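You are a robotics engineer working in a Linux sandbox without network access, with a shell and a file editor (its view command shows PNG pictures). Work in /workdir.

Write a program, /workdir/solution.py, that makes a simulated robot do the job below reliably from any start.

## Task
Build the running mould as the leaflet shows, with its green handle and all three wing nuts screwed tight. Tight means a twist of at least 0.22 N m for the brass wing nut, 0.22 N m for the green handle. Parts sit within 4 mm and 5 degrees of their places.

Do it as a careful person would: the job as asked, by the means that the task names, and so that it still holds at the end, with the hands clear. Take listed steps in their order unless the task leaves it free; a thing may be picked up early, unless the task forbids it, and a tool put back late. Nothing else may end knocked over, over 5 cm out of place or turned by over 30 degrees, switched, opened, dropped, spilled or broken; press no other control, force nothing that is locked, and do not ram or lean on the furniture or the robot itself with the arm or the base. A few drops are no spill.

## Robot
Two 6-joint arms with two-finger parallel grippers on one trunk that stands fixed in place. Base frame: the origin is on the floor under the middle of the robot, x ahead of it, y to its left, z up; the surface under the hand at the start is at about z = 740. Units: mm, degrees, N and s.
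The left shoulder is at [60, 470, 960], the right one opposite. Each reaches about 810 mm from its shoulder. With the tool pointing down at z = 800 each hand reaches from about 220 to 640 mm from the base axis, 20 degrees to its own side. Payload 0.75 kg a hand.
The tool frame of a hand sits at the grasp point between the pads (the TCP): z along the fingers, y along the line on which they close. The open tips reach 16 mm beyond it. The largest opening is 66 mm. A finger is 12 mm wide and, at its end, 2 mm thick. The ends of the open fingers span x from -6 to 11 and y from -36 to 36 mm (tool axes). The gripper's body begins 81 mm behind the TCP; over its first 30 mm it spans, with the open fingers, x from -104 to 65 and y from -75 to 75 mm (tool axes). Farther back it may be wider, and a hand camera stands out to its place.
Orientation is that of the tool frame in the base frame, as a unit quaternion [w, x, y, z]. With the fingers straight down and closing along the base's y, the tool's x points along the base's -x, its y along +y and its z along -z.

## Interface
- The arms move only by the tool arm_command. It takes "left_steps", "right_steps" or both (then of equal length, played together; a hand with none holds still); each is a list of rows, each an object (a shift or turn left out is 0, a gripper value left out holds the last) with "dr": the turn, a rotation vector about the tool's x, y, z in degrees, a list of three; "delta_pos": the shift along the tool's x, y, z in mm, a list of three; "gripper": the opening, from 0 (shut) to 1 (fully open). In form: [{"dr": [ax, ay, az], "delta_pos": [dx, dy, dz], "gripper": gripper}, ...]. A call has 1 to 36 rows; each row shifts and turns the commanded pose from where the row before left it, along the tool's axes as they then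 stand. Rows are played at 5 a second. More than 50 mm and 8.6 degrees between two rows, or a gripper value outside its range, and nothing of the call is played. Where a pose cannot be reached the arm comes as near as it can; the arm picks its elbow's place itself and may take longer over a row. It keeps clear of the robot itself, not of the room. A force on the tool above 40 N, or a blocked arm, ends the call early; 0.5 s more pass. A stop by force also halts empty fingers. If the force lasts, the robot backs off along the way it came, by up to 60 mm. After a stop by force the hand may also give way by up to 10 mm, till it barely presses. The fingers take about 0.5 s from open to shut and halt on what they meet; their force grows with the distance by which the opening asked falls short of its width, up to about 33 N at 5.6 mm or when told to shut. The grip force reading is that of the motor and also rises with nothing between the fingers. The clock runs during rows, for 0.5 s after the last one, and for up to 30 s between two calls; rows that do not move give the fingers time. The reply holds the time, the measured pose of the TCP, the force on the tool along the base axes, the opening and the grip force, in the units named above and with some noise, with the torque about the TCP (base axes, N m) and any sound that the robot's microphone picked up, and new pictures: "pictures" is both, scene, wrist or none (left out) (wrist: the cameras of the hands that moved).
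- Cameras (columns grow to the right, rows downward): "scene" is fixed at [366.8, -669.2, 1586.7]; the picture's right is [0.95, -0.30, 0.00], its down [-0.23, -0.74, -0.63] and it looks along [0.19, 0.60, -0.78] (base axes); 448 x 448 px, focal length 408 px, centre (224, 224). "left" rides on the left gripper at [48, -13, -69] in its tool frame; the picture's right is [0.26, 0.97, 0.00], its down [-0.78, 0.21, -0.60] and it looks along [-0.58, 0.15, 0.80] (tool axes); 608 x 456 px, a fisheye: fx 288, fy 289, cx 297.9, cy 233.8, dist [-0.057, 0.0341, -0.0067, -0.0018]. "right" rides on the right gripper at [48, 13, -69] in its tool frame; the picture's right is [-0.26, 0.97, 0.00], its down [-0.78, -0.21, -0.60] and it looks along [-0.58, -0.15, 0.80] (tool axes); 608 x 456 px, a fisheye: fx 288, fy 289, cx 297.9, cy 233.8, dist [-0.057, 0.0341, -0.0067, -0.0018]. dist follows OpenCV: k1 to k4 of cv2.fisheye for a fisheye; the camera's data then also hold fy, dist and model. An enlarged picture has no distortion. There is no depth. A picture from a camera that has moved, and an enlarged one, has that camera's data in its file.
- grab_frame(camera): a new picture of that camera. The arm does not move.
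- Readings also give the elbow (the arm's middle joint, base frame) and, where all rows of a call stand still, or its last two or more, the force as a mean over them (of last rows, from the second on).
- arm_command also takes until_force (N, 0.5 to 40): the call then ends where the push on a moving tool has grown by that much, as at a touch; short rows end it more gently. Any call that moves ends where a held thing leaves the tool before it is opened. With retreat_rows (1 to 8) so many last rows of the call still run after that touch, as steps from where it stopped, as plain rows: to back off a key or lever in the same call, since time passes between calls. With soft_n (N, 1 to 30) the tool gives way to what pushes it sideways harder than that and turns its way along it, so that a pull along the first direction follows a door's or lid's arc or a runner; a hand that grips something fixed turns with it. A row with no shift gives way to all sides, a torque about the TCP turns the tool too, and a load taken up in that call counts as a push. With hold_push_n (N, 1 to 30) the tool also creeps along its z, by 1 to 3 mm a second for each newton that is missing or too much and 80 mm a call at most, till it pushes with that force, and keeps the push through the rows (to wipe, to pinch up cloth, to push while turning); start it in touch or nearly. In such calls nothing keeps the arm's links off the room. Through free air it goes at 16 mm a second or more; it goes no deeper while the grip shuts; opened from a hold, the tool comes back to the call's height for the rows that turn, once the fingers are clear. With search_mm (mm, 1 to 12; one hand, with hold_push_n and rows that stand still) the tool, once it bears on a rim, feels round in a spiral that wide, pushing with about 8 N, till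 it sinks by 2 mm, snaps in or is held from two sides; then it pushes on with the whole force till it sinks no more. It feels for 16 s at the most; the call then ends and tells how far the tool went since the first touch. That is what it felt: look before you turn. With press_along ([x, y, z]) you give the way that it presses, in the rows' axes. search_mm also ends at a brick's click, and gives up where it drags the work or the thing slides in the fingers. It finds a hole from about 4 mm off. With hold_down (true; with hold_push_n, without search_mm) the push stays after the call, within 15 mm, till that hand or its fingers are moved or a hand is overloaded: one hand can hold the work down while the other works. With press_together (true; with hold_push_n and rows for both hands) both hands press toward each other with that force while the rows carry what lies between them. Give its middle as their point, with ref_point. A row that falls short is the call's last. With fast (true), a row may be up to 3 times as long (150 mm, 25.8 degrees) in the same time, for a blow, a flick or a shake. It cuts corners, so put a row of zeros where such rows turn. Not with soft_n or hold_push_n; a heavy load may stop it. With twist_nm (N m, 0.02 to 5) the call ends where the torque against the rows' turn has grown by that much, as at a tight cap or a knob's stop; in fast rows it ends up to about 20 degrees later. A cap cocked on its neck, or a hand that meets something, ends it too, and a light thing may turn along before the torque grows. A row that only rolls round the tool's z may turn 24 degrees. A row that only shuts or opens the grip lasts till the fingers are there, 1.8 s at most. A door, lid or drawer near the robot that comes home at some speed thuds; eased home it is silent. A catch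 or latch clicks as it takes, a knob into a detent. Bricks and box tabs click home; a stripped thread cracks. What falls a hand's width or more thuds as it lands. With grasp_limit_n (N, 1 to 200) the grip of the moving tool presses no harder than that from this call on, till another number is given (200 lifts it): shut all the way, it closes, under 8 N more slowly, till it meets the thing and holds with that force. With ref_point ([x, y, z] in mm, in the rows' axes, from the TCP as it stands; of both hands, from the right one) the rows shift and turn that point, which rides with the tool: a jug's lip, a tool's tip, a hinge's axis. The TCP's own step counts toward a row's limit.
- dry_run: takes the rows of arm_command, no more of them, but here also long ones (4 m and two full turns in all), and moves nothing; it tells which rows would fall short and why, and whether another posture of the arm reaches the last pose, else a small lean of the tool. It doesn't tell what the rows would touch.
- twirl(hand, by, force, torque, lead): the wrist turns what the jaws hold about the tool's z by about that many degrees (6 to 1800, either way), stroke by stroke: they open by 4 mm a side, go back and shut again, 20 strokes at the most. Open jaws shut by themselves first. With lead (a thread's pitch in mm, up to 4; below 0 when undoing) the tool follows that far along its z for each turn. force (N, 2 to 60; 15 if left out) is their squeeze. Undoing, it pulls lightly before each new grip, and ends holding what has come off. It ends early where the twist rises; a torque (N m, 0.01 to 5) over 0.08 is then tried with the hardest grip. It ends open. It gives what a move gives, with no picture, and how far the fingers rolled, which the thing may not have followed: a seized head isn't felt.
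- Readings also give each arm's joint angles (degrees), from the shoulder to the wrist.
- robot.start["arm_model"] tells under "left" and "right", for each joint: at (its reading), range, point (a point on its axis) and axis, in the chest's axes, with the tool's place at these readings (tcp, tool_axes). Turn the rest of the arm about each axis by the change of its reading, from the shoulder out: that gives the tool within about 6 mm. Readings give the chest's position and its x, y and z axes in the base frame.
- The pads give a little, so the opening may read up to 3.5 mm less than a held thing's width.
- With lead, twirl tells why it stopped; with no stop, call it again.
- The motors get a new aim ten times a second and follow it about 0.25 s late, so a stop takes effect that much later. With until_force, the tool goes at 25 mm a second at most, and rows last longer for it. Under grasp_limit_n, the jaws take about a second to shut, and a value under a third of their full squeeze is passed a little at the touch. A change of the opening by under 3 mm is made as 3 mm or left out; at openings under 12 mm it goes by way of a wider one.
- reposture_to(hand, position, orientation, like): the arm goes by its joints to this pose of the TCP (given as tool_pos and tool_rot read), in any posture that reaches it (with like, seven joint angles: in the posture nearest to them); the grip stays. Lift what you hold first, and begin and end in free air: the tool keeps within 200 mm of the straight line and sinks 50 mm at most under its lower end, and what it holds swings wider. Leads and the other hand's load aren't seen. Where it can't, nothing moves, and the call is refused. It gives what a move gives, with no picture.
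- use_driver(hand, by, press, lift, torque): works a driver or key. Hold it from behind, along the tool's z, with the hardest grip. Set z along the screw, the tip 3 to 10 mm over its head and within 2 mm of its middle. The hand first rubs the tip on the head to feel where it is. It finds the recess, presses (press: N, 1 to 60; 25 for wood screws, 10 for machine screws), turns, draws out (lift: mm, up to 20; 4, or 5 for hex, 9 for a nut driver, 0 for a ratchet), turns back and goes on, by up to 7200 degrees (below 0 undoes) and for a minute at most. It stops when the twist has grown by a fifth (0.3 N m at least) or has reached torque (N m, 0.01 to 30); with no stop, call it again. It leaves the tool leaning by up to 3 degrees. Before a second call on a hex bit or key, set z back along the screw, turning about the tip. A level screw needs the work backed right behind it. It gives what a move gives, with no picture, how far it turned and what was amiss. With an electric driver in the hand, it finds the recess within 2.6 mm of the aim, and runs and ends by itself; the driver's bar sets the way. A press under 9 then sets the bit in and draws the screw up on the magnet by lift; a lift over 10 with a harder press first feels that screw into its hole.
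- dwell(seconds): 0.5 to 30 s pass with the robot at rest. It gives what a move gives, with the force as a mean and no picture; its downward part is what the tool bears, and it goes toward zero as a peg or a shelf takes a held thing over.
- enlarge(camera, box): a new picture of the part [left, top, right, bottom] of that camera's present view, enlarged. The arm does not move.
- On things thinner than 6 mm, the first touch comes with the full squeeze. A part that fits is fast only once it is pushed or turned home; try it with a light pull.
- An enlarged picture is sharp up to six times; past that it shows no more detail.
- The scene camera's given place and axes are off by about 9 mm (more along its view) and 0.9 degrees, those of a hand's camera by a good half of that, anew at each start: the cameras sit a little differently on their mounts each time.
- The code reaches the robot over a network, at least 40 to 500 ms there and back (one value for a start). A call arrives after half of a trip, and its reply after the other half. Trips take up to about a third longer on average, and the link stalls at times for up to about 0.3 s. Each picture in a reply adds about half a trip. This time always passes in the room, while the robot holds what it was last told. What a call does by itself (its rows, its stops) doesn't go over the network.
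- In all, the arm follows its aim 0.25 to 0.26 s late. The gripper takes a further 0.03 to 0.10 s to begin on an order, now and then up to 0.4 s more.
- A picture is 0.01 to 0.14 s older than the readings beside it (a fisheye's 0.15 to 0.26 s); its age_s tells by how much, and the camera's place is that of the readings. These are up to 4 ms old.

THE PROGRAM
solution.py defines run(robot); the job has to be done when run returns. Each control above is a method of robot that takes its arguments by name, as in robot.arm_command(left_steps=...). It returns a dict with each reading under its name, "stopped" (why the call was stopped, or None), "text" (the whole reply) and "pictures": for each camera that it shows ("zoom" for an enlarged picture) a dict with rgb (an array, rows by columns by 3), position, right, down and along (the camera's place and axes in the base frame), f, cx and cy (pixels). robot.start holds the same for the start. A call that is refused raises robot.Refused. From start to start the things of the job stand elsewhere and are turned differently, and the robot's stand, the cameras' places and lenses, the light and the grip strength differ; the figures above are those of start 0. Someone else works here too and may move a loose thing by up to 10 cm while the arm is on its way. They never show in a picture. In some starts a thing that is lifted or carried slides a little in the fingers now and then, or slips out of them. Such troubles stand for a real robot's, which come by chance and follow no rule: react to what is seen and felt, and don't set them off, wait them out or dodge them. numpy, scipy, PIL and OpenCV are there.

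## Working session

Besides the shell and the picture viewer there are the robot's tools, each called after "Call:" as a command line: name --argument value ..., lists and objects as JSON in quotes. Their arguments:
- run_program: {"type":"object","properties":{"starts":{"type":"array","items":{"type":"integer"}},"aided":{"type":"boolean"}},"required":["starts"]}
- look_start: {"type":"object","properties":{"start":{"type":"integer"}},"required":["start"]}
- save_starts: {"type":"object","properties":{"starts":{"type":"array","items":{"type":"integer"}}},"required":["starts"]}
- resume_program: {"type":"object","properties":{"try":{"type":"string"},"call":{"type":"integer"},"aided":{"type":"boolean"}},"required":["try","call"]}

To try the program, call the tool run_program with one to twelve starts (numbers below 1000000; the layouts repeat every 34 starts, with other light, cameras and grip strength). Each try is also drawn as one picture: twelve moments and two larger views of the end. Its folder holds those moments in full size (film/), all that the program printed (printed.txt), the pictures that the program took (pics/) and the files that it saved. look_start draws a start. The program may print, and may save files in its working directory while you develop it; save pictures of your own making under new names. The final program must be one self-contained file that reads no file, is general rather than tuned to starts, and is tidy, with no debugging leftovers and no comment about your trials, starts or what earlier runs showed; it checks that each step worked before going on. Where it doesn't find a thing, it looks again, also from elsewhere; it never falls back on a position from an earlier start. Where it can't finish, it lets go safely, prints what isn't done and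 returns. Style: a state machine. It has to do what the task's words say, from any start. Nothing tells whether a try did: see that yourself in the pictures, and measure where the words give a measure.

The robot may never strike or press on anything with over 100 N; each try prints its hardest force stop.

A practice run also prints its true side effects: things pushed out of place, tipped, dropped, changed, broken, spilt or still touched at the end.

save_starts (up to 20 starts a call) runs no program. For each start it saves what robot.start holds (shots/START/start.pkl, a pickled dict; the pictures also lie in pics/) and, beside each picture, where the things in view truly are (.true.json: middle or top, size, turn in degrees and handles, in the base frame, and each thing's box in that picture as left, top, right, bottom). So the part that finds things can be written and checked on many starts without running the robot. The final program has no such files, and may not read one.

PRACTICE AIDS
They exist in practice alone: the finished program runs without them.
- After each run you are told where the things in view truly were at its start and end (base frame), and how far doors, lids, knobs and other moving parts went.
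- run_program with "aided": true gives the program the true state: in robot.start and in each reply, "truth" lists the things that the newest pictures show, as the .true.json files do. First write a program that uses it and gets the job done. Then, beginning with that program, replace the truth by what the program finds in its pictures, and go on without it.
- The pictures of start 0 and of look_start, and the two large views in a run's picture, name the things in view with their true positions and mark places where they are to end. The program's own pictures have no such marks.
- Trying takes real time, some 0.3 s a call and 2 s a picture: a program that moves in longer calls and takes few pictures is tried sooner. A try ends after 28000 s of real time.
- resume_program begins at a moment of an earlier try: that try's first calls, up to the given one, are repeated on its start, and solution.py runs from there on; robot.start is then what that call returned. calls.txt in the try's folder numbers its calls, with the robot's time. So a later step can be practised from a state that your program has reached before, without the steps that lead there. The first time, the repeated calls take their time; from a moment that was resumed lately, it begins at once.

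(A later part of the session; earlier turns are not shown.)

```bash
cd /workdir; cat src/p1_geometry.py src/p2_shapes.py
```

```text
"""Builds the running mould of the leaflet with two soft arms and their hand cameras.

The program calibrates both arms on the bench's texture, finds the parts by fitting their
shapes to the pictures, and then runs a state machine with one state for each step of the job.
Lengths are in mm and angles in degrees; poses are 4 x 4 matrices in the base frame.
"""
import collections
import functools
import itertools

import cv2
import numpy as np
from scipy.spatial import ConvexHull
from scipy.spatial.transform import Rotation

BENCH = 740.0
X, Y, Z = np.eye(3)


# ---------------------------------------------------------------- geometry

def rx(angle):
    c, s = np.cos(np.radians(angle)), np.sin(np.radians(angle))
    return np.array([[1, 0, 0], [0, c, -s], [0, s, c]])


def ry(angle):
    c, s = np.cos(np.radians(angle)), np.sin(np.radians(angle))
    return np.array([[c, 0, s], [0, 1, 0], [-s, 0, c]])


def rz(angle):
    c, s = np.cos(np.radians(angle)), np.sin(np.radians(angle))
    return np.array([[c, -s, 0], [s, c, 0], [0, 0, 1]])


def rmat(vector):
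    return cv2.Rodrigues(np.radians(np.asarray(vector, float)))[0]


def rvec(R):
    return np.degrees(Rotation.from_matrix(R[:3, :3]).as_rotvec())


def pose(R=None, p=None):
    T = np.eye(4)
    if R is not None:
        T[:3, :3] = R
    if p is not None:
        T[:3, 3] = p
    return T


def inv(T):
    return pose(T[:3, :3].T, -T[:3, :3].T @ T[:3, 3])


def apply(T, points):
    return np.asarray(points) @ T[:3, :3].T + T[:3, 3]


def shifted(T, by):
    T = T.copy()
    T[..., :3, 3] += by
    return T


def turned(T, R, about):
    return pose(R @ T[:3, :3], about + R @ (T[:3, 3] - about))


def blend(A, B, share):
    turn = rmat(share * rvec(B[:3, :3] @ A[:3, :3].T))
    return pose(turn @ A[:3, :3], A[:3, 3] + share * (B[:3, 3] - A[:3, 3]))


def norm(v):
    return np.linalg.norm(v, axis=-1)


def unit(v):
    v = np.asarray(v, float)
    return v / np.maximum(norm(v)[..., None], 1e-12)


def angle_between(a, b):
    return float(np.degrees(np.arccos(np.clip(unit(a) @ unit(b), -1, 1))))


def azimuth(v):
    return float(np.degrees(np.arctan2(v[1], v[0])))


def gap(A, B):
    """Distance and angle between two poses."""
    return float(norm(A[:3, 3] - B[:3, 3])), float(norm(rvec(A[:3, :3] @ B[:3, :3].T)))


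def swing(a, b):
    """The least rotation that turns direction a into b."""
    return rmat(unit(np.cross(a, b)) * angle_between(a, b))


def frame(z, y, p):
    """The pose at p with this z axis and its y axis nearest to y."""
    z = unit(z)
    x = unit(np.cross(y, z))
    return pose(np.array([x, np.cross(z, x), z]).T, p)


# ---------------------------------------------------------------- shapes

class Shape:
    """Convex solids, for hiding and for collisions, and the edges that a camera sees of them."""

    def __init__(self):
        self.hulls, self.edges, self.lathes = [], [], []

    def solid(self, corners):
        self.hulls.append(np.asarray(corners, float))
        return self

    def line(self, points, closed=False):
        points = np.asarray(points, float)
        self.edges += list(zip(points, np.roll(points, -1, 0)))[:None if closed else -1]
        return self

    def prism(self, axis, span, outline, pieces=None, sharp=None):
        """An outline drawn out along an axis; a hollow outline needs its convex pieces."""
        ends = [np.insert(np.array(outline, float), axis, at, 1) for at in span]
        self.line(ends[0], True).line(ends[1], True)
        self.edges += [(ends[0][i], ends[1][i]) for i in sharp or range(len(outline))]
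        for piece in pieces or [outline]:
            self.solid(np.vstack([np.insert(np.array(piece, float), axis, at, 1) for at in span]))
        return self

    def box(self, x, y, z):
        return self.prism(2, z, rectangle(x, y))

    def block(self, x, y, z):
        return self.solid(list(itertools.product(x, y, z)))

    def ring(self, x, y, z, radius):
        return self.line(circle(radius, 20, z) + [x, y, 0], True)

    def lathe(self, x, y, profile, count=24):
        """A convex turned body about a vertical axis, from its (radius, height) profile."""
        self.lathes.append(np.vstack([circle(radius, count, z) for radius, z in profile]) + [x, y, 0])
        return self.solid(np.vstack([circle(radius, count // 2, z) for radius, z in profile]) + [x, y, 0])

    def stud(self, x, y, foot, top):
        return self.lathe(x, y, [(STUD, foot), (STUD, top)], 16)

    def done(self, spacing=6.0):
        planes, skin = [], []
        for corners in self.hulls:
            hull = ConvexHull(corners)
            planes.append(np.unique(hull.equations.round(5), axis=0))
            skin.append(corners[hull.vertices])
            for i, j in {tuple(sorted(e)) for t in hull.simplices for e in itertools.combinations(t, 2)}:
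                count = int(norm(corners[i] - corners[j]) / spacing) + 2
                skin.append(np.linspace(corners[i], corners[j], count)[1:-1])
        self.planes = np.vstack(planes).astype(np.float32)
        self.first = np.cumsum([0] + [len(p) for p in planes[:-1]])
        skin = np.vstack(skin)
        self.skin = skin[np.unique((skin / (0.6 * spacing)).round(), axis=0, return_index=True)[1]]
        self.corners = np.vstack(self.hulls)
        self.centre = (self.corners.min(0) + self.corners.max(0)) / 2
        self.half = self.corners.max(0) - self.centre
        self.radius = norm(self.corners - self.centre).max()
        self.edges = np.array(self.edges).reshape(-1, 2, 3)
        return self

    def distance(self, points):
        """How far points lie outside at the least; below 0 inside."""
        heights = self.planes[:, :3] @ points.T.astype(np.float32) + self.planes[:, 3:]
        return np.maximum.reduceat(heights, self.first).min(0)

    def hides(self, eye, points, grow=-0.2):
        """Which points the shape, grown by so much, hides from the eye."""
        outside = (self.planes[:, :3] @ eye + self.planes[:, 3] - grow).astype(np.float32)[:, None]
        rate = self.planes[:, :3] @ (points - eye).T.astype(np.float32)
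        rate[np.abs(rate) < 1e-6] = 1e-6
        at = -outside / rate
        enter = np.maximum.reduceat(np.where(rate < 0, at, 0), self.first)
        leave = np.minimum.reduceat(np.where(rate > 0, at, 1), self.first)
        return (np.maximum(enter, 0) < np.minimum(leave, 1)).any(0)

    def contours(self, eye):
        """The edges, with the outlines that the turned bodies show to this eye."""
        found = [self.edges]
        for points in self.lathes:
            towards = unit(points.mean(0) - eye)
            local = (points - eye) @ frame(towards, np.eye(3)[np.abs(towards).argmin()], eye)[:3, :3]
            rim = points[cv2.convexHull((local[:, :2] / local[:, 2:]).astype(np.float32), returnPoints=False)[:, 0]]
            found.append(np.stack([rim, np.roll(rim, -1, 0)], 1))
        return np.vstack(found)


def rectangle(a, b):
    return [(a[0], b[0]), (a[1], b[0]), (a[1], b[1]), (a[0], b[1])]


def circle(radius, count, z=0.0):
    turn = np.arange(count) * 2 * np.pi / count
    return np.stack([radius * np.cos(turn), radius * np.sin(turn), np.full(count, z)], 1)


STUD = 3.7
CENTRE_STUD, STOCK_STUD = np.array([0.0, 8.0]), np.array([0.0, 140.0])
LOW_STUD, HIGH_STUD = np.array([-110.0, 0.0]), np.array([110.0, 0.0])
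ARCH = [(0, 17), (1, 20.5), (4, 21.6), (7, 20.4), (9, 21.5), (11, 25.1), (15, 26.4), (18, 25.9), (27, 30.1),
        (37, 33.1), (47, 34.6), (60, 35.1)]


def arch(first, last, drop):
    half = [(along * (last - first) / 120, height - drop) for along, height in ARCH]
    return [(first + a, b) for a, b in half] + [(last - a, b) for a, b in half[-2::-1]]


def arch_pieces(curve, near, far, foot, top):
    return [rectangle((near, curve[0][0]), (foot, top)), rectangle((curve[-1][0], far), (foot, top)),
            rectangle((near, far), (curve[11][1], top)),
            [curve[2], curve[5], curve[9], (curve[9][0], top), (near, top)],
            [curve[-3], curve[-6], curve[-10], (curve[-10][0], top), (far, top)]]


def slipper_shape():
    shape = Shape().box((-130, 130), (-25, 25), (0, 17.6)).stud(*CENTRE_STUD, 17.6, 83.6)
    for side, top in ((-1, 71.8), (1, 83.8)):
        shape.box((110 * side - 15.8, 110 * side + 15.8), (-19.8, 19.8), (17.6, top)).stud(110 * side, 0, top, top + 19)
        shape.prism(1, (-22, 22), [(9.7 * side, 17.6), (34 * side, 17.6), (22.2 * side, 39.5), (9.7 * side, 39.5)])
    return shape.done()


def stock_shape():
    curve = arch(23, 143, 0)
    outline = [(143, 0), (167, 0), (167, 70), (-54, 70), (-54, 0), (-34, 0), (-34, 18), (18, 18), (18, 0), (23, 0)]
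    pieces = arch_pieces(curve, 18, 167, 0, 70) + [rectangle((-54, -34), (0, 70)), rectangle((-54, 23), (18, 70))]
    return Shape().prism(0, (-9, 9), outline + curve, pieces, range(10)).ring(0, 0, 70, 4.4).stud(0, 132, 70, 102.7).done()


def template_shape():
    curve = arch(25.5, 141, 2.2)
    outline = [(141, 2), (157, 2), (157, 70), (20, 70), (20, 2), (25.5, 2)]
    shape = Shape().prism(0, (9.5, 11.5), outline + curve, arch_pieces(curve, 20, 157, 2, 72), range(6))
    shape.box((-11.5, 11.5), (-20, 157), (70, 72)).box((-11.5, -9.5), (20, 157), (56, 70))
    for y, z in itertools.product((0, 132), (70, 72)):
        shape.ring(0, y, z, 5)
    return shape.done()


def brace_shape():
    return Shape().box((-103, 103), (-12, 12), (0, 11.6)).ring(-89, 0, 11.6, 5.1).ring(89, 0, 11.6, 5.1).done()


def nut_shape():
    shape = Shape().lathe(0, 0, [(8, 0), (6.6, 9.1)])
    shape.ring(0, 0, 0, 8).ring(0, 0, 0, 4.4).ring(0, 0, 9.1, 6.6).ring(0, 0, 9.1, 4.4)
    wing = [(7.6, 1.2), (12.1, 2), (19.1, 9), (20.6, 15.1), (18.1, 19.2), (13, 18.7), (6.3, 9.3)]
    for side in (-1, 1):
        shape.prism(1, (-1.7, 1.7), [(side * x, z) for x, z in wing])
    return shape.done(4)


def handle_shape():
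    bulb = [(9.3, 16), (13, 20), (16.5, 25), (18, 30), (17.5, 35), (14.5, 40), (9, 43), (1, 44)]
    return Shape().lathe(0, 0, [(10, 0), (10, 5), (9.3, 16)]).lathe(0, 0, bulb).ring(0, 0, 5, 10).done()


def rest_shape():
    return Shape().box((-30, 30), (-97.5, 97.5), (0, 9.5)).box((-8, 8), (-77.3, 77.3), (9.5, 82)).done()


def leaflet_shape():
    face = [(-210, -96.5, 0), (210, -96.5, 0), (210, 29, 267), (-210, 29, 267)]
    return Shape().line(face, True).solid(face + [(-210, 96.5, 0), (210, 96.5, 0)]).done(12)


@functools.cache
def hand_shape(width, whole=True):
    """A gripper opened so many mm, or only its fingers, in the tool frame."""
    shape = Shape()
    levels = [(16, (-2.3, 8.3), (0, 2)), (-35, (-21, 20), (4.3, 22)), (-55, (-29, 30), (6, 26.5)), (-74, (-21, 21), (6, 26.5))]
    for side in (-1, 1):
        shape.solid([(x, side * (width / 2 + y), z) for z, xs, ys in levels for x in xs for y in ys])
    if whole:
        shape.block((-37, 33), (-78, 78), (-104, -74)).block((40, 68), (-32, 32), (-100, -66))
        shape.block((-117, 45), (-28, 28), (-150, -96))
    return shape.done(5)


SHAPES = dict(slipper=slipper_shape(), stock=stock_shape(), template=template_shape(), brace=brace_shape(),
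              nut=nut_shape(), handle=handle_shape(), rest=rest_shape(), leaflet=leaflet_shape())
```

```bash
cd /workdir; cat src/p3_vision.py src/p4_arms.py
```

```text
# ---------------------------------------------------------------- pictures and fitting

class Body:
    """A shape at a pose."""

    def __init__(self, name, shape, T):
        self.name, self.shape, self.T = name, shape, T

    @property
    def centre(self):
        return apply(self.T, self.shape.centre)

    def at(self, T):
        return Body(self.name, self.shape, T)


class View:
    """A picture, the pose of its camera, and the parts of the robot that may be in its way."""

    def __init__(self, picture, T, blinds=()):
        self.rgb, self.T, self.blinds = picture['rgb'], T, list(blinds)
        self.focal = np.array([picture['f'], picture.get('fy', picture['f'])])
        self.middle = np.array([picture['cx'], picture['cy']]) - 0.5
        self.lens = picture.get('dist')
        self.size = np.array(self.rgb.shape[1::-1])
        self.cache = {}

    @property
    def centre(self):
        return self.T[:3, 3]

    def _stretch(self, angle):
        k, a = self.lens, np.minimum(angle * angle, 1.8)
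        return 1 + a * (k[0] + a * (k[1] + a * (k[2] + a * k[3])))

    def project(self, points):
        local = (points - self.T[:3, 3]) @ self.T[:3, :3]
        if self.lens is None:
            return local[..., :2] / np.maximum(local[..., 2:], 1e-3) * self.focal + self.middle
        off = np.maximum(norm(local[..., :2]), 1e-9)
        angle = np.arctan2(off, local[..., 2])
        return local[..., :2] * (angle * self._stretch(angle) / off)[..., None] * self.focal + self.middle

    def rays(self, pixels):
        flat = (pixels - self.middle) / self.focal
        if self.lens is None:
            local = unit(np.concatenate([flat, np.ones_like(flat[..., :1])], -1))
        else:
            angle = off = np.maximum(norm(flat), 1e-9)[..., None]
            for _ in range(5):
                angle = off / self._stretch(angle)
            local = np.concatenate([flat / off * np.sin(angle), np.cos(angle)], -1)
        return local @ self.T[:3, :3].T

    def ground(self, pixels, z=BENCH):
        rays = self.rays(pixels)
        return self.centre + rays * (z - self.centre[2]) / np.minimum(rays[..., 2:], -1e-3)

    def shows(self, pixels, margin=3):
        inside = ((pixels >= margin) & (pixels < self.size - 1 - margin)).all(-1)
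        if self.lens is not None:
            inside &= norm(pixels - self.middle) < IMAGE_CIRCLE - margin
        return inside

    def sees(self, points, bodies=()):
        """Which points lie in the picture with none of these bodies or the robot before them."""
        seen = self.shows(self.project(points))
        for body, grow in [(b, -0.2) for b in bodies] + [(b, 0.8) for b in self.blinds]:
            towards = body.centre - self.centre
            along = np.clip((points - self.centre) @ towards / norm(points - self.centre) ** 2, 0, 1)
            near = seen & (norm((points - self.centre) * along[:, None] - towards) < body.shape.radius + 2)
            if near.any():
                back = inv(body.T)
                seen[near] = ~body.shape.hides(apply(back, self.centre), apply(back, points[near]), grow)
        return seen

    def smooth(self):
        if 'smooth' not in self.cache:
            self.cache['smooth'] = cv2.GaussianBlur(np.sqrt(self.rgb.astype(np.float32) + 8), (0, 0), 0.7)
        return self.cache['smooth']


IMAGE_CIRCLE = 292


def sample(image, pixels):
    """The image between its pixels; pixels has two leading axes."""
    return cv2.remap(image, pixels.astype(np.float32), None, cv2.INTER_LINEAR, borderMode=cv2.BORDER_REPLICATE)


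def edge_points(view, body, bodies, spacing):
    """Points so many pixels apart on the body's visible edges: their edge, share along it and place."""
    edges = body.shape.contours(apply(inv(body.T), view.centre))
    whole = np.flatnonzero(np.isfinite(edges).all((1, 2)))
    ends = apply(body.T, edges[whole])
    lengths = norm(np.diff(unit(ends - view.centre), axis=1))[:, 0] * view.focal[0]
    run = np.concatenate([[0], np.cumsum(lengths)])
    at = np.arange(spacing / 2, run[-1], spacing)
    index = np.searchsorted(run, at) - 1
    share = (at - run[index]) / lengths[index]
    points = ends[index, 0] + share[:, None] * (ends[index, 1] - ends[index, 0])
    seen = view.sees(points, bodies)
    return whole[index[seen]], share[seen], edges[whole[index[seen]]]


class Edges:
    """The steps of colour that a picture shows across a body's edges, up to reach pixels off."""

    def __init__(self, view, body, bodies, reach, spacing=5.0):
        self.view, self.body = view, body
        self.index, self.share, ends = edge_points(view, body, bodies, spacing)
        self.points = ends[:, 0] + self.share[:, None] * (ends[:, 1] - ends[:, 0])
        if not len(ends):
            return
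        self.pixels = view.project(apply(body.T, self.points))
        along = unit(view.project(apply(body.T, self.points + 0.1 * unit(ends[:, 1] - ends[:, 0]))) - self.pixels)
        self.across = along[:, ::-1] * [1, -1]
        offsets = np.arange(-reach - 2, reach + 3)
        line = self.pixels[:, None] + self.across[:, None] * offsets[:, None]
        profile = sum(sample(view.smooth(), line + k * along[:, None]) for k in (-1.5, 0, 1.5)) / 3
        step = norm(profile[:, 2:] - profile[:, :-2])
        left, mid, right = step[:, :-2], step[:, 1:-1], step[:, 2:]
        peak = (mid >= left) & (mid > right) & view.shows(line[:, 2:-2])
        strength = np.where(peak, np.clip((mid - 0.22) / 0.6, 0, 1), 0)
        place = offsets[2:-2] + 0.5 * (right - left) / np.maximum(2 * mid - left - right, 1e-6)
        best = np.argsort(-np.where(peak, mid, 0), 1)[:, :4]
        self.strength = np.take_along_axis(strength, best, 1)
        self.offset = np.take_along_axis(np.where(peak, place, 0), best, 1)

    def misses(self, width):
        """For each point: how far it lies from its likeliest step, and that step's weight."""
        moved = ((self.view.project(apply(self.body.T, self.points)) - self.pixels) * self.across).sum(1)
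        miss = moved[:, None] - self.offset
        weight = self.strength / (1 + (miss / width) ** 2) ** 2
        best = weight.argmax(1)[:, None]
        return np.take_along_axis(miss, best, 1)[:, 0], np.take_along_axis(weight, best, 1)[:, 0]

    def slopes(self):
        """The points in the room, and how their misses grow as they move along its axes."""
        points = apply(self.body.T, self.points)
        pixels = self.view.project(points + 0.01 * np.vstack([np.zeros(3), np.eye(3)])[:, None])
        return points, ((pixels[1:] - pixels[0]) * self.across).sum(-1).T / 0.01


def nudge(thing, step):
    thing.T = shifted(turned(thing.T, rmat(step[3:]), thing.centre), step[:3])


def fit(views, loose, fixed=(), reaches=(8, 4, 2), spacing=5.0):
    """Moves bodies and views till the bodies' edges lie on those in the pictures.

    loose maps each thing that may move to its slack: three shifts and three turns.
    Returns for each body the share of its edge points that found an edge, and their number.
    """
    things = list(loose)
    start = [(t.centre.copy(), t.T[:3, :3].copy()) for t in things]
    slot = {t: slice(6 * i, 6 * i + 6) for i, t in enumerate(things)}
    prior = np.concatenate([np.asarray(loose[t], float) ** -2 for t in things])
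    shown = [t for t in things if isinstance(t, Body)]
    for reach in reaches:
        found = [Edges(v, b, shown + list(fixed), reach, spacing) for v in views for b in shown]
        found = [e for e in found if len(e.points)]
        for width in (0.7 * reach, 0.45 * reach, 0.35 * reach):
            drift = np.concatenate([np.r_[t.centre - c, rvec(t.T[:3, :3] @ R.T)] for t, (c, R) in zip(things, start)])
            H, g = np.diag(prior), prior * drift
            for edges in found:
                miss, weight = edges.misses(width)
                points, slopes = edges.slopes()
                J = np.zeros((len(miss), len(prior)))
                for thing, sign in ((edges.body, 1), (edges.view, -1)):
                    if thing in slot:
                        J[:, slot[thing]] = sign * np.hstack([slopes, np.radians(np.cross(points - thing.centre, slopes))])
                weight = weight / (0.7 + 0.3 * reach) ** 2
                H, g = H + J.T @ (J * weight[:, None]), g + J.T @ (weight * miss)
            step = -np.linalg.solve(H, g)
            for thing in things:
                nudge(thing, step[slot[thing]])
    result = {}
    for body in shown:
        weights = np.concatenate([e.misses(1.5)[1] for e in found if e.body is body] + [[]])
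        result[body] = float(weights.sum() / max(len(weights), 1)), len(weights)
    return result


# ---------------------------------------------------------------- arms

LIMITS = np.array([[-170, 170], [-100, 69.5], [4, 172], [-172, 172], [5, 124], [-172, 172]], float)
FRICTION = np.array([0.22, 0.6, 0.35, 0.12, 0.1, 0.4])
SOFTNESS = np.array([0, 0.16, 0.13, 0.5, 0.5, 0])
ERROR_SIZES = np.array([2.5] * 6 + [1.5, 1.5, 3, 0.5, 0.5] + [5] * 3 + [0.5] * 3)
UPPER_ARM, FOREARM, HAND = np.array([59.55, 0, 300]), 300.0, 199.7
OPEN = 66.0


def picture_pose(picture):
    axes = np.array([picture['right'], picture['down'], picture['along']]).T
    return pose(Rotation.from_matrix(axes).as_matrix(), picture['position'])


class Arm:
    """An arm's readings, what it was told, and the errors that lie between its readings and the room."""

    def __init__(self, name, start):
        self.name, self.side = name, 1 if name == 'right' else -1
        self.shoulder = np.array([60.0, -470 * self.side, 960])
        self.errors = np.zeros(len(ERROR_SIZES))
        self.mount = inv(self.reported(start)) @ picture_pose(start['pictures'][name])
        self.read(start)
        self.aim, self.trim = self.q + self.sag(self.q), np.zeros(6)
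        self.opening, self.adrift = OPEN, False
        self.load = self.hold = self.grasp = None

    def reported(self, reply):
        w, x, y, z = reply[self.name + '_tool_rot']
        return pose(Rotation.from_quat([x, y, z, w]).as_matrix(), reply[self.name + '_tool_pos'])

    def read(self, reply):
        self.q = self.fused(np.delete(np.array(reply[self.name + '_joint angles'], float), 2), self.reported(reply))
        self.width, self.force = reply[self.name + '_width'], np.array(reply[self.name + '_force'])

    def fused(self, q, T):
        """Joint angles that agree best with these angles and this reported pose."""
        axes, points, reached = self.chain(q)
        J = np.vstack([np.radians(np.cross(axes, reached[:3, 3] - points)).T, axes.T])
        miss = np.r_[T[:3, 3] - reached[:3, 3], rvec(T[:3, :3] @ reached[:3, :3].T)]
        weight = np.repeat([0.1, 0.035], 3) ** -2.0
        return q + np.linalg.solve(J.T @ (J * weight[:, None]) + np.eye(6) / 0.03 ** 2, J.T @ (weight * miss))

    def chain(self, q):
        """The joints' axes, a point on each, and the tool's pose, as the robot reckons them."""
        waist = rz(self.side * q[0])
        elbow = self.shoulder + waist @ ry(q[1]) @ UPPER_ARM
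        forearm = waist @ ry(q[1] + q[2])
        wrist = elbow + forearm[:, 2] * FOREARM
        rolled = forearm @ rz(self.side * q[3])
        R = rolled @ ry(q[4]) @ rz(self.side * q[5])
        axes = [self.side * Z, waist[:, 1], waist[:, 1], self.side * forearm[:, 2], rolled[:, 1], self.side * R[:, 2]]
        return np.array(axes), np.array([self.shoulder] * 2 + [elbow] + [wrist] * 3), pose(R, wrist + R[:, 2] * HAND)

    def sag(self, q):
        """How far the joints' aim has to lie beyond a posture to carry the arm's weight there."""
        axes, points, T = self.chain(q)
        masses = np.array([0.8, 0.32, 0.41, 0.115, 0.85])
        places = np.array([0.3 * points[1] + 0.7 * points[2], 0.65 * points[2] + 0.35 * points[3],
                           0.17 * points[2] + 0.83 * points[3], apply(T, [0, 0, -153]), apply(T, [-7, 0, -90])])
        torques = np.cross(places - points[:, None], 9.81e-3 * Z) * masses[:, None] * axes[:, None]
        return SOFTNESS * np.triu(torques.sum(2), -1).sum(1) + [0, 0.2, 0, 0, 0, 0]

    def base(self):
        tilt = rmat([*self.errors[9:11], 0])
        return pose(tilt, self.shoulder + self.errors[6:9] - tilt @ self.shoulder)

    def tool(self, q=None):
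        """Where the tool truly is at these readings."""
        return self.base() @ self.chain((self.q if q is None else q) + self.errors[:6])[2]

    def eye(self):
        """The camera's true pose in the tool frame."""
        return pose(rmat(self.errors[14:]), self.errors[11:14]) @ self.mount

    def camera(self, q=None):
        return self.tool(q) @ self.eye()

    def postures(self, poses):
        """The readings at which the tool truly has these poses; nan where it cannot get."""
        poses = inv(self.base()) @ poses
        wrist = poses[..., :3, 3] - HAND * poses[..., :3, 2] - self.shoulder
        waist, out, upper = np.arctan2(wrist[..., 1], wrist[..., 0]), norm(wrist[..., :2]), norm(UPPER_ARM)
        cosine = (norm(wrist) ** 2 - upper ** 2 - FOREARM ** 2) / (2 * upper * FOREARM)
        bend = np.arccos(np.where(np.abs(cosine) <= 1, cosine, np.nan))
        lean = np.arctan2(out, wrist[..., 2]) - np.arctan2(FOREARM * np.sin(bend), upper + FOREARM * np.cos(bend))
        cw, sw, cp, sp = np.cos(waist), np.sin(waist), np.cos(lean + bend), np.sin(lean + bend)
        forearm = np.stack([cw * cp, sw * cp, -sp, -sw, cw, 0 * cw, cw * sp, sw * sp, cp], -1).reshape(cw.shape + (3, 3))
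        M, kink = forearm @ poses[..., :3, :3], np.arctan2(UPPER_ARM[0], UPPER_ARM[2])
        q = np.stack([self.side * waist, lean - kink, bend + kink, self.side * np.arctan2(M[..., 1, 2], M[..., 0, 2]),
                      np.arccos(np.clip(M[..., 2, 2], -1, 1)), self.side * np.arctan2(M[..., 2, 1], -M[..., 2, 0])], -1)
        q = (np.degrees(q) - self.errors[:6] + 180) % 360 - 180
        return np.where(((q > LIMITS[:, 0]) & (q < LIMITS[:, 1])).all(-1)[..., None], q, np.nan)

    def effort(self, a, b):
        """How many rows at full speed lie between two postures."""
        poses = [self.chain(q)[2] for q in np.linspace(a, b, 4)]
        return 3 * max(max(np.array(gap(A, B)) / [43, 7.4]) for A, B in zip(poses, poses[1:]))

    def bridge(self, aim):
        """Aims that fill a gap between the present aim and this one."""
        return list(np.linspace(self.aim, aim, int(self.effort(self.aim, aim) / 1.08) + 2)[1:-1])

    def raised(self, q, rise):
        """A posture like q with the hand about so much higher."""
        lean = np.degrees(rise / max(norm((self.chain(q)[1][3] - self.shoulder)[:2]), 250))
        return np.clip(q + [0, -lean, 0, 0, lean * np.cos(np.radians(q[3])), 0], LIMITS[:, 0], LIMITS[:, 1])

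    def hand(self, T=None, width=None, whole=True):
        shape = hand_shape(round(self.width if width is None else width), whole)
        return Body(self.name, shape, self.tool() if T is None else T)

    def limbs(self, q=None):
        """Points along the arm, each the middle of a ball of radius LIMB."""
        points, T = self.chain((self.q if q is None else q) + self.errors[:6])[1:]
        return apply(self.base(), np.vstack([np.linspace(points[1], points[2], 7), np.linspace(points[2], points[3], 9)[1:],
                                             points[3] + 40 * T[:3, 2]]))


LIMB = 42.0


# ---------------------------------------------------------------- calibration on the bench's texture

MAP_STEP, MAP_CORNER, MAP_SIZE = 1.25, np.array([150.0, -800.0]), (600, 1280)


def disc(size):
    return cv2.getStructuringElement(cv2.MORPH_ELLIPSE, (size, size))


def bench_pixels(view):
    """The picture's log brightness, and where it shows the bare bench."""
    red, green, blue = np.moveaxis(np.log(cv2.GaussianBlur(view.rgb.astype(np.float32), (0, 0), 0.8) + 4), 2, 0)
    teal, cool = (green + blue) / 2 - red, blue - green
    core = (teal > 0.3) & (green > 3.55) & (cool > -0.2)
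    if core.sum() < 500:
        return red, np.zeros_like(core)
    usual_teal, usual_cool = np.median(teal[core]), np.median(cool[core])
    core = (teal > 0.4 * usual_teal) & (green > 3.55) & (cool > usual_cool - 0.25)
    bench = cv2.morphologyEx(cv2.morphologyEx(core.astype(np.uint8), cv2.MORPH_OPEN, disc(3)), cv2.MORPH_CLOSE, disc(11))
    other = ((teal < -0.1) | (cool < usual_cool - 0.35) | (green < 3.4)).astype(np.uint8)
    return red, cv2.erode(bench & ~cv2.morphologyEx(other, cv2.MORPH_OPEN, disc(2)), disc(7)) > 0


def bench_map(view):
    """The bench's fine texture as this view shows it from above, and where it shows it."""
    cells = (np.moveaxis(np.mgrid[:MAP_SIZE[0]:4, :MAP_SIZE[1]:4], 0, 2) + 1.5) * MAP_STEP + MAP_CORNER
    points = np.insert(cells, 2, BENCH, 2)
    blur = norm(points - view.centre) ** 2 / (view.centre[2] - BENCH) / view.focal[0]
    coarse = np.dstack([view.project(points), blur]).astype(np.float32)
    fine = cv2.resize(coarse, MAP_SIZE[::-1], interpolation=cv2.INTER_LINEAR)
    brightness, bench = bench_pixels(view)
    shown = cv2.remap(bench.astype(np.float32), fine[..., :2].copy(), None, cv2.INTER_NEAREST) * (fine[..., 2] < 3.2)
    texture = sample(np.ascontiguousarray(brightness), fine[..., :2]) * shown
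    near, wide = (cv2.GaussianBlur(texture, (0, 0), s) / (cv2.GaussianBlur(shown, (0, 0), s) + 1e-4) for s in (1, 7))
    return (near - wide) * shown, shown


def matching_spots(first, second, reach, half=14, stride=22):
    """Pairs of places on two maps of the bench that show the same spot."""
    size, rim = 2 * half + 1, half + reach
    usable = (cv2.blur(first[1], (size, size)) > 0.93) & (cv2.blur(second[1], (size, size)) > (0.93 if reach < 10 else 0.5))
    pairs = []
    for i, j in np.argwhere(usable[rim:-rim:stride, rim:-rim:stride]) * stride + rim:
        likeness = cv2.matchTemplate(second[0][i - rim:i + rim + 1, j - rim:j + rim + 1],
                                     first[0][i - half:i + half + 1, j - half:j + half + 1], cv2.TM_CCOEFF_NORMED)
        a, b = np.unravel_index(likeness.argmax(), likeness.shape)
        if not 0.6 < likeness[a, b] < 0.9999 or min(a, b) == 0 or max(a, b) == 2 * reach:
            continue
        c = likeness[a - 1:a + 2, b - 1:b + 2]
        twist = (c[2, 2] + c[0, 0] - c[2, 0] - c[0, 2]) / 4
        bend = -np.array([[c[2, 1] + c[0, 1] - 2 * c[1, 1], twist], [twist, c[1, 2] + c[1, 0] - 2 * c[1, 1]]])
        if np.linalg.eigvalsh(bend)[0] > 0.015:
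            shift = np.linalg.solve(bend, [c[2, 1] - c[0, 1], c[1, 2] - c[1, 0]]) / 2 + [a - reach, b - reach]
            pairs.append([[i, j], shift + [i, j]])
    if len(pairs) < 8:
        return None
    pairs = np.array(pairs) * MAP_STEP + MAP_CORNER
    agree = cv2.findHomography(pairs[:, 0], pairs[:, 1], cv2.RANSAC, 1.0 if reach < 10 else 2.0)[1].ravel() > 0
    return np.insert(pairs[agree], 2, BENCH, 2) if agree.sum() >= 8 else None


def ground_slopes(view, pixels):
    """Where pixels lie on the bench, and how these places move with the view's six degrees of freedom."""
    points = view.ground(pixels)
    ray = points - view.centre
    moves = np.concatenate([np.broadcast_to(np.eye(3), (len(ray), 3, 3)), np.radians(np.cross(np.eye(3), ray[:, None]))], 1)
    return points[:, :2], (moves[..., :2] - moves[..., 2:] * (ray[:, :2] / ray[:, 2:])[:, None]).transpose(0, 2, 1)


def difference(A, B):
    return np.r_[A[:3, 3] - B[:3, 3], rvec(A[:3, :3] @ B[:3, :3].T)]


def adjust(arms, views, matches, width):
    """One step of the bundle adjustment of the views' poses and the arms' errors; returns the misses."""
    count, first = len(ERROR_SIZES), 6 * len(views)
    H, g, misses = np.zeros((first + 2 * count,) * 2), np.zeros(first + 2 * count), []

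    def add(slots, J, miss, weight):
        H[np.ix_(slots, slots)] += J.T @ (J * weight[:, None])
        g[slots] += J.T @ (weight * miss)

    for i, j, *pixels in matches:
        (here, A), (there, B) = ground_slopes(views[i], pixels[0]), ground_slopes(views[j], pixels[1])
        misses.append(norm(here - there))
        add(np.r_[6 * i:6 * i + 6, 6 * j:6 * j + 6], np.concatenate([A, -B], 2).reshape(-1, 12), (here - there).ravel(),
            np.repeat(2 / (1 + (misses[-1] / width) ** 2), 2))
    for k, arm in enumerate(arms):
        slots, errors = first + count * k + np.arange(count), arm.errors
        add(slots, np.eye(count), errors, ERROR_SIZES ** -2.0)
        for i, view in enumerate(views):
            if view.arm is arm:
                expected, slopes = arm.camera(view.q), []
                for step in 0.01 * np.eye(count):
                    arm.errors = errors + step
                    slopes.append(difference(expected, arm.camera(view.q)) / 0.01)
                arm.errors, miss = errors, difference(view.T, expected) / VIEW_SLACK
                add(np.r_[6 * i:6 * i + 6, slots], np.hstack([np.eye(6), np.transpose(slopes)]) / VIEW_SLACK[:, None], miss,
                    np.full(6, 1 / (1 + miss @ miss / 100)))
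    step = -np.linalg.solve(H, g)
    for i, view in enumerate(views):
        nudge(view, step[6 * i:6 * i + 6])
    for k, arm in enumerate(arms):
        arm.errors = arm.errors + step[first + count * k:][:count]
    return np.concatenate(misses)


VIEW_SLACK = np.repeat([0.3, 0.08], 3)


def calibrate(arms, views):
    """Finds the arms' errors from the bench's texture; tells whether the views then agree."""
    for reach in (52, 36, 12, 4):
        maps = [bench_map(view) for view in views]
        shown = np.array([m[1][::16, ::16].ravel() for m in maps])
        overlap = shown @ shown.T * (1 - np.eye(len(views)))
        across = overlap * [[a.arm is not b.arm for a in views] for b in views]
        pairs = {tuple(sorted((i, j))) for table, most in ((overlap, 5), (across, 2))
                 for i, row in enumerate(table) for j in np.argsort(-row)[:most] if row[j] > 20}
        spots = {(i, j): matching_spots(maps[i], maps[j], reach) for i, j in pairs}
        matches = [(i, j, views[i].project(s[:, 0]), views[j].project(s[:, 1])) for (i, j), s in spots.items() if s is not None]
        if not matches:
            return False
        for width in (reach, reach / 2, reach / 4, 2, 1):
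            misses = adjust(arms, views, matches, width)
    for view in views:
        view.blinds = [view.arm.hand(view.T @ inv(view.arm.eye()), view.width, False)]
    linked = {k for match in matches for k in match[:2]}
    return np.median(misses) < 0.5 and len(linked) > 0.7 * len(views)
```

```bash
cd /workdir; cat src/p5_motion.py src/p6_finding.py
```

```text
# ---------------------------------------------------------------- moving about

PARK = np.array([-30, -35, 120, 0, 90, 0.0])
SURVEY = np.array([[-13, -14, 129, -21, 51, -59], [-6, -12, 127, -20, 54, -106], [-5, 18, 94, -23, 56, -52],
                   [41, 24, 92, -63, 80, -106], [42, 43, 61, -53, 98, -128], [56, 45, 51, -42, 54, -128],
                   [33, 28, 76, -24, 52, -148], [36, 17, 106, 65, 56, 9], [55, 10, 99, -9, 79, 41],
                   [15, 17, 82, 6, 64, 149], [-12, 10, 108, 55, 35, 133]], float)
FAR = 40.0


class Setback(Exception):
    """A move that did not work; the state machine looks again and tries once more."""


def separation(a, b):
    """How far two bodies are apart, up to FAR; below 0 where they meet."""
    least = FAR
    if norm(a.centre - b.centre) < a.shape.radius + b.shape.radius + FAR:
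        for one, other in ((a, b), (b, a)):
            points = apply(inv(other.T) @ one.T, one.shape.skin)
            points = points[(np.abs(points - other.shape.centre) < other.shape.half + FAR).all(1)]
            if len(points):
                least = min(least, float(other.shape.distance(points).min()))
    return least


def limb_gap(limbs, body):
    if norm(limbs - body.centre).min() > body.shape.radius + LIMB + FAR:
        return FAR
    return float(body.shape.distance(apply(inv(body.T), limbs)).min() - LIMB)


def arm_gap(arm, q, moving, other, their_q):
    """How near an arm and the bodies that move with it come to the other arm."""
    limbs, theirs, their_hand = arm.limbs(q), other.limbs(their_q), other.hand(other.tool(their_q))
    return min(norm(limbs[:, None] - theirs).min() - 2 * LIMB, limb_gap(limbs, their_hand),
               *(min(limb_gap(theirs, body), separation(body, their_hand)) for body in moving))


def lowest(body):
    return float(apply(body.T, body.shape.corners)[:, 2].min() - BENCH)


class Rig:
    """Both arms and the things on the bench: moves that keep clear of them, and pictures."""

    def __init__(self, robot):
        self.robot = robot
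        self.arms = [Arm(name, robot.start) for name in ('left', 'right')]
        self.bodies, self.reserved, self.bench = [], [], None
        self.random = np.random.default_rng(0)

    def other(self, arm):
        return self.arms[arm is self.arms[0]]

    def call(self, control, **arguments):
        try:
            reply = getattr(self.robot, control)(**arguments)
        except self.robot.Refused as refusal:
            raise Setback(f'{control} was refused: {refusal}') from refusal
        if 'left_tool_pos' in reply:
            for arm in self.arms:
                arm.read(reply)
                if arm.load:
                    arm.load.T = arm.tool() @ arm.hold
        return reply

    def play(self, arm, aims, **options):
        """Sends the arm's aim through these joint angles, one row each."""
        for first in range(0, len(aims), 36):
            rows, last = [], arm.chain(arm.aim)[2]
            for aim in aims[first:first + 36]:
                new = arm.chain(aim)[2]
                step, last = inv(last) @ new, new
                rows.append(dict(delta_pos=step[:3, 3].tolist(), dr=rvec(step).tolist(), gripper=arm.opening / OPEN))
            reply = self.call('arm_command', **{arm.name + '_steps': rows}, **options)
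            arm.aim = aim
            if reply['stopped']:
                arm.aim, arm.trim, arm.adrift = arm.q + arm.sag(arm.q), np.zeros(6), True
                raise Setback(f'the {arm.name} arm was stopped: {reply["stopped"]}')
        return reply

    def follow(self, arm, path, pace=1.0, **options):
        """Leads the readings through these postures, at this share of the full speed."""
        aims, start = [], arm.q
        for goal in path:
            count = int(np.ceil(arm.effort(start, goal) / pace))
            lead = FRICTION * np.clip((goal - start) / 0.06, -1, 1) + arm.trim
            shares = np.linspace(0, 1, max(count, 1) + 1)[1:]
            if goal is path[-1] and count > 1:
                shares = np.r_[shares[:-1], 1 - 0.45 / count, 1 - 0.12 / count, 1]
            aims += [q + arm.sag(q) + lead for q in start + shares[:, None] * (goal - start)]
            start = goal
        return self.play(arm, arm.bridge(aims[0]) + aims + aims[-1:], **options)

    def resume(self, arm):
        """After a stop, tells the arm its aim anew; it has to stand in free air."""
        aim = arm.q + arm.sag(arm.q)
        T = arm.chain(aim)[2]
        self.call('reposture_to', hand=arm.name, position=T[:3, 3].tolist(), like=np.insert(aim, 2, 0).tolist(),
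                  orientation=Rotation.from_matrix(T[:3, :3]).as_quat()[[3, 0, 1, 2]].tolist())
        arm.aim, arm.trim, arm.adrift = aim, np.zeros(6), False

    def posture(self, arm, T):
        q = arm.postures(T)
        if np.isnan(q).any():
            raise Setback(f'the {arm.name} arm cannot reach {T[:3, 3].round()}')
        return q

    def line(self, arm, T, speed=60.0, **options):
        """Moves the tool straight to a pose at so many mm a second."""
        start = arm.tool()
        count = int(max(np.array(gap(start, T)) / [15, 6])) + 1
        path = [self.posture(arm, blend(start, T, share)) for share in np.linspace(0, 1, count + 1)[1:]]
        if np.abs(np.diff([arm.q] + path, axis=0)).max() > 60:
            raise Setback(f'the {arm.name} wrist would have to flip')
        return self.follow(arm, path, speed / 225, **options)

    def settle(self, arm, T, within=0.6, tries=5, tip=np.zeros(3)):
        """Corrects the aim till this point of the tool stands where it is at T; tells the miss."""
        goal = self.posture(arm, T)
        for attempt in range(tries + 1):
            miss = norm(apply(arm.tool(), tip) - apply(T, tip)) + 0.5 * gap(arm.tool(), T)[1]
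            if miss < within + 0.15 or attempt == tries:
                return miss
            arm.trim = np.clip(arm.trim + (0.8 if attempt == 0 else 0.4) * (goal - arm.q), -2.5, 2.5)
            self.follow(arm, [goal], 0.2)

    def view(self, arm):
        picture = self.call('grab_frame', camera=arm.name)['pictures'][arm.name]
        q = arm.fused(arm.q, picture_pose(picture) @ inv(arm.mount))
        view = View(picture, arm.camera(q), [arm.hand(arm.tool(q), whole=False), self.other(arm).hand()])
        view.arm, view.q, view.width = arm, q, arm.width
        return view

    def room(self, arm, q, moving, skip=()):
        """How near the arm and these bodies that move with it come to the things on the bench."""
        limbs = arm.limbs(q)
        least = min(limbs[:, 2].min() - LIMB - BENCH, FAR)
        for body in self.bodies:
            if body not in skip:
                least = min(least, *(separation(part, body) for part in moving), limb_gap(limbs, body))
        return float(least)

    def clearance(self, arm, q):
        """How near the arm and its load come to the bench, the things on it and the other arm."""
        T, other = arm.tool(q), self.other(arm)
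        moving = [arm.hand(T)] + ([arm.load.at(T @ arm.hold)] if arm.load else [])
        return min(self.room(arm, q, moving, [arm.load]), *map(lowest, moving), arm_gap(arm, q, moving, other, other.q))

    def passable(self, arm, path, ends, margin):
        """Whether a path keeps the margin, or near its ends no less than they have."""
        counts = [int(3 * arm.effort(a, b)) + 2 for a, b in zip(path, path[1:])]
        steps = np.vstack([np.linspace(a, b, n)[1:] for a, b, n in zip(path, path[1:], counts)])
        for index in self.random.permutation(len(steps) - 1):
            needed = min(margin, ends[0] + 2 * index - 1, ends[1] + 2 * (len(steps) - index - 2) - 1)
            if self.clearance(arm, steps[index]) < needed:
                return False
        return True

    def route(self, arm, goal):
        """Postures that lead to the goal over and round everything."""
        ends = self.clearance(arm, arm.q), self.clearance(arm, goal)
        for margin in (30, 15):
            for attempt in range(40):
                rise = (0, 50, 100, 170)[attempt % 4]
                via = [arm.raised(arm.q, rise), arm.raised(goal, rise)] if rise else []
                if attempt >= 4:
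                    middle = (arm.q + goal) / 2 + self.random.normal(size=6) * [10, 0, 0, 20, 20, 30]
                    middle[1:3] += self.random.uniform(0, 0.8, 2) * (PARK - middle)[1:3]
                    via.insert(len(via) // 2, np.clip(middle, LIMITS[:, 0] + 10, LIMITS[:, 1] - 10))
                if self.passable(arm, [arm.q] + via + [goal], ends, margin):
                    return via + [goal]
        raise Setback(f'no free way for the {arm.name} arm')

    def go(self, arm, goal):
        if arm.adrift and self.clearance(arm, arm.q) > 10:
            self.resume(arm)
        if np.abs(goal - arm.q).max() > 1:
            self.follow(arm, self.route(arm, goal), 0.7 if arm.load else 1.0)

    def grip(self, arm, opening, **options):
        arm.opening = float(np.clip(opening, 0, OPEN))
        self.play(arm, [arm.aim] * 3, **options)

    def survey(self):
        """Pictures of the whole bench from high above it."""
        views = []
        for arm in self.arms:
            self.follow(arm, [PARK])
        for arm in self.arms:
            for q in SURVEY:
                self.follow(arm, [q])
                self.play(arm, [arm.aim] * 2)
                views.append(self.view(arm))
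            self.follow(arm, [PARK])
        return views


# ---------------------------------------------------------------- finding things

WORK_AREA = np.array([[170.0, -680.0], [830.0, 680.0]])
LEAFLET_AREA = np.array([[600.0, -450.0], [1000.0, 450.0]])
ON_BENCH = np.array([10, 10, 0.4, 0.5, 0.5, 15])
ANYHOW = np.array([10, 10, 6, 8, 8, 15])
LIES = dict(
    slipper=[(np.eye(3), 0)], rest=[(np.eye(3), 0)], leaflet=[(np.eye(3), 0)],
    stock=[(np.eye(3), 0), (ry(90), 0), (ry(-90), 0)],
    brace=[(np.eye(3), 0), (rx(90), 0)],
    nut=[(rx(90), -0.5), (np.eye(3), 0)],
    handle=[(rx(77), 0), (np.eye(3), 0)],
    template=[(ry(roll), 0) for roll in (-69, 90, 180, -25, 0, 25, 55, 125, -45, -90, -125)]
    + [(rx(pitch), 0) for pitch in (-13, -7, 7, 13)] + [(np.eye(3), 12), (ry(-75), 8), (ry(-59), 0)])


def ramp(value, low, high):
    return np.clip((value - low) / (high - low), 0, 1)


def colours(view):
    """For each kind of thing, how much each pixel looks like it; the bench's colour is the measure."""
    if 'colours' not in view.cache:
        light = np.log(cv2.GaussianBlur(view.rgb.astype(np.float32), (0, 0), 0.7) + 6)
        bench = bench_pixels(view)[1]
        red, green, blue = np.moveaxis(light - (np.median(light[bench], 0) if bench.sum() > 2000 else np.log([66, 108, 115])), 2, 0)
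        warm, yellow = (red - green).astype(np.float32), (green - blue).astype(np.float32)
        brace = ramp(warm - yellow, 0.6, 0.76)
        stock = ramp(yellow - warm, -0.48, -0.38) * ramp(yellow, 0.18, 0.28) * ramp(warm, 0.45, 0.6) * ramp(green, -0.7, -0.4)
        wood = ramp(warm, 0.55, 0.65) * ramp(yellow, 0.08, 0.16) * (1 - brace) * (1 - 0.7 * stock)
        nut = ramp(yellow - 0.5 * warm, 0.02, 0.2) * ramp(warm, 0.25, 0.45)
        found = dict(
            brace=brace, stock=stock, slipper=wood, rest=wood, nut=nut,
            handle=ramp(yellow, 0.15, 0.27) * ramp(warm, 0.5, 0.35),
            template=np.maximum(ramp(warm, 0.3, 0.48), ramp(warm - green, 0.4, 0.6)) * ramp(yellow, 0.17, 0.1)
            * ramp(warm, 0.72, 0.6) * ramp(green, -0.9, -0.6),
            leaflet=ramp(warm, 0.35, 0.5) * ramp(green, 0, 0.3),
            bench=ramp(warm, 0.45, 0.25) * ramp(yellow, 0.2, 0.1) * ramp(warm - green, 0.6, 0.4))
        view.cache['colours'] = {name: (255 * image).astype(np.uint8) for name, image in found.items()}
    return view.cache['colours']


def open_pixels(view, bodies):
    """Where a picture shows the room with neither the robot nor these bodies in the way."""
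    pixels = np.moveaxis(np.mgrid[2:view.size[1]:4, 2:view.size[0]:4][::-1], 0, 2) - 0.5
    ends = view.centre + 900 * view.rays(pixels).reshape(-1, 3)
    free = view.sees(ends, bodies).reshape(pixels.shape[:2]).astype(np.uint8)
    return cv2.resize(cv2.erode(free, disc(3)), tuple(view.size), interpolation=cv2.INTER_NEAREST)


def bench_outline(views):
    """The corners of the bench top, as far as the views show it."""
    shown = sum(bench_map(view)[1] for view in views) > 1.5
    shown = cv2.morphologyEx(shown.astype(np.uint8), cv2.MORPH_OPEN, disc(15))
    corners = cv2.convexHull(np.argwhere(shown).astype(np.int32))[:, 0] * MAP_STEP + MAP_CORNER
    return Shape().solid(np.vstack([np.insert(corners, 2, z, 1) for z in (0, 2000)])).done(500)


def colour_volume(views, name, corner, cells, step, known):
    """For each cell of a grid: the share of the views that show the thing's colour there, not the bench."""
    flat = (np.moveaxis(np.indices(cells[:2] + (1,)), 0, 3)[:, :, 0] * step + corner).astype(np.float32)
    shown, against = np.zeros((2,) + cells, np.float32)
    for view in views:
        evidence = np.dstack([colours(view)[name], colours(view)['bench']]) * open_pixels(view, known)[..., None]
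        for level in range(cells[2]):
            points = flat[::2, ::2] + level * step * Z
            coarse = np.dstack([view.project(points), ramp(norm(points - view.centre), 800, 300) / 255]).astype(np.float32)
            fine = cv2.warpAffine(coarse, np.eye(2, 3) * 2, cells[1::-1], borderMode=cv2.BORDER_REPLICATE)
            seen = cv2.remap(evidence, fine[..., :2].copy(), None, cv2.INTER_LINEAR)
            shown[..., level] += fine[..., 2] * seen[..., 0]
            against[..., level] += fine[..., 2] * seen[..., 1]
    return shown / (shown + 2 * against + 0.1 + 0.03 * len(views))


@functools.cache
def probes(name):
    """Points within a thing's shape, and points just outside it."""
    shape = SHAPES[name]
    rim = np.clip(shape.radius / 6, 4, 12)
    points = shape.centre + np.random.default_rng(0).uniform(-1, 1, (40000, 3)) * (shape.half + 2 * rim)
    if name == 'leaflet':
        points = points[(points[:, 2] > 0) & (points[:, 2] < 20) & (points[:, 1] < -50)]
    distance = shape.distance(points)
    return points[distance < 0][:120], points[(distance > 0.6 * rim) & (distance < 1.4 * rim)][:120]


def resting(shape, R, place, lift=0.0):
    """The pose of a shape that is turned by R and lies on the bench with its middle over a place."""
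    p = np.append(place[:2], 0) - R @ shape.centre
    return pose(R, [p[0], p[1], BENCH + lift - (shape.corners @ R[2]).min()])


def guesses(views, name, region, bench, known, most):
    """The poses on the bench that best match where the thing's colour is seen."""
    shape, (inner, outer) = SHAPES[name], probes(name)
    step = 3.0 if shape.radius < 40 else 4.0
    tall = max(apply(resting(shape, R, Z, lift), inner)[:, 2].max() - BENCH for R, lift in LIES[name])
    corner = np.append(region[0] - shape.radius - 20, BENCH + 1.5)
    cells = tuple(np.ceil(np.append(region[1] + shape.radius + 20 - corner[:2], tall + 14) / step).astype(int) + 1)
    volume = colour_volume(views, name, corner, cells, step, known)
    span = int(min(shape.radius / 2, 100 if name == 'leaflet' else 30) / step)
    near = cv2.dilate(cv2.blur(volume.max(2), (3, 3)), disc(2 * span + 1))
    places = np.argwhere(near[::2, ::2] > 0.25) * 2
    spots = np.insert(places * step + corner[:2], 2, BENCH, 1)
    places = places[((spots[:, :2] >= region[0]) & (spots[:, :2] <= region[1])).all(1)
                    & (bench.distance(spots) < {'rest': -35, 'slipper': -25, 'leaflet': 100}.get(name, 0))]
    strides, volume, found = np.array([cells[1] * cells[2], cells[2], 1]), volume.ravel(), []
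    for (R, lift), yaw in itertools.product(LIES[name], range(0, 360, 24 if shape.radius < 40 else 5)):
        T, score = resting(shape, rz(yaw) @ R, np.zeros(2), lift), 0
        for points, weight in ((inner, 1), (outer, -0.6)):
            offsets = np.rint((apply(T, points) - [0, 0, corner[2]]) / step).astype(int)
            offsets = offsets[(offsets[:, 2] >= 0) & (offsets[:, 2] < cells[2])] @ strides
            score = score + weight * volume.take(places[:, :1] * strides[0] + places[:, 1:] * strides[1] + offsets, mode='clip').mean(1)
        for index in np.argsort(-score)[:12]:
            found.append((score[index], shifted(T, np.append(places[index] * step + corner[:2], 0))))
    chosen = []
    for score, T in sorted(found, key=lambda f: -f[0]):
        if len(chosen) == most or score < 0.12:
            break
        if all(norm(apply(T, inner[:12]) - apply(other, inner[:12])).mean() > 2.5 * step for other in chosen):
            chosen.append(T)
    return chosen


def nearest_views(views, body, known, most):
    """The views that show most of a body, and largest."""
    points = apply(body.T, probes(body.name)[0][:30])
    worth = [view.sees(points, known).mean() / norm(view.centre - body.centre) for view in views]
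    return [views[i] for i in np.argsort(worth)[::-1][:most] if worth[i] > 0]


def colour_share(views, body, known):
    """Of what the views show where the body is taken to be: the share that has its colour."""
    points, shares = apply(body.T, probes(body.name)[0]), []
    for view in views:
        column, row = np.rint(view.project(points[view.sees(points, known)])).astype(int).T
        shares.append((colours(view)[body.name][row, column] + 255.0 - colours(view)['bench'][row, column]) / 510)
    return float(np.concatenate(shares + [[0]]).mean())


def slack_of(name):
    return ANYHOW if name == 'template' else np.array([10, 10, 1, 4, 4, 15]) if name in ('nut', 'handle') else ON_BENCH


def refine(views, body, known, reaches=(8, 4, 2), slack=None):
    """Fits the body to the views; returns how well they agree with it, from 0 to 1."""
    edges, count = fit(views, {body: slack_of(body.name) if slack is None else slack}, known, reaches)[body]
    return edges * count / (count + 3) * colour_share(views, body, known)


def find(views, name, region, bench, known, count=1):
    """Up to count things of this name, apart from the known ones; the best first."""
    scored = []
    for T in guesses(views, name, region, bench, known, 8 + 6 * count):
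        body = Body(name, SHAPES[name], T)
        scored.append((refine(nearest_views(views, body, known, 4), body, known, (12, 8, 4, 2)), body))
    found = []
    for score, body in sorted(scored, key=lambda s: -s[0]):
        if len(found) < count and score > 0.22 and not any(overlap(body, other) for other in found + known):
            body = polish(views, body, known + found)
            found += [body] if body.score > 0.38 else []
    return sorted(found, key=lambda body: -body.score)


def overlap(body, other):
    return (other.shape.distance(apply(inv(other.T) @ body.T, probes(body.name)[0])) < 0).mean() > 0.25


def polish(views, body, known):
    """The best fit among a body's pose and the poses that are easily mistaken for it."""
    views = nearest_views(views, body, known, 6)
    if body.shape.radius < 40:
        twins = [turned(body.T, rz(yaw), body.centre) for yaw in range(0, 360, 45)]
    else:
        twins = [body.T] + [body.T @ pose(None, way * 6 * np.eye(3)[body.shape.half.argmax()]) for way in (-1, 1)]
        twins += [turned(T, rz(180), body.centre) for T in twins if body.name == 'slipper']
        twins += [turned(body.T, rmat(roll * body.T[:3, 1]), body.centre) for roll in (-10, 10) if body.name == 'template']
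    twins = [body.at(T) for T in twins]
    for twin in twins:
        twin.score = refine(views, twin, known, (5, 3, 2, 2))
    return max(twins, key=lambda twin: twin.score)
```

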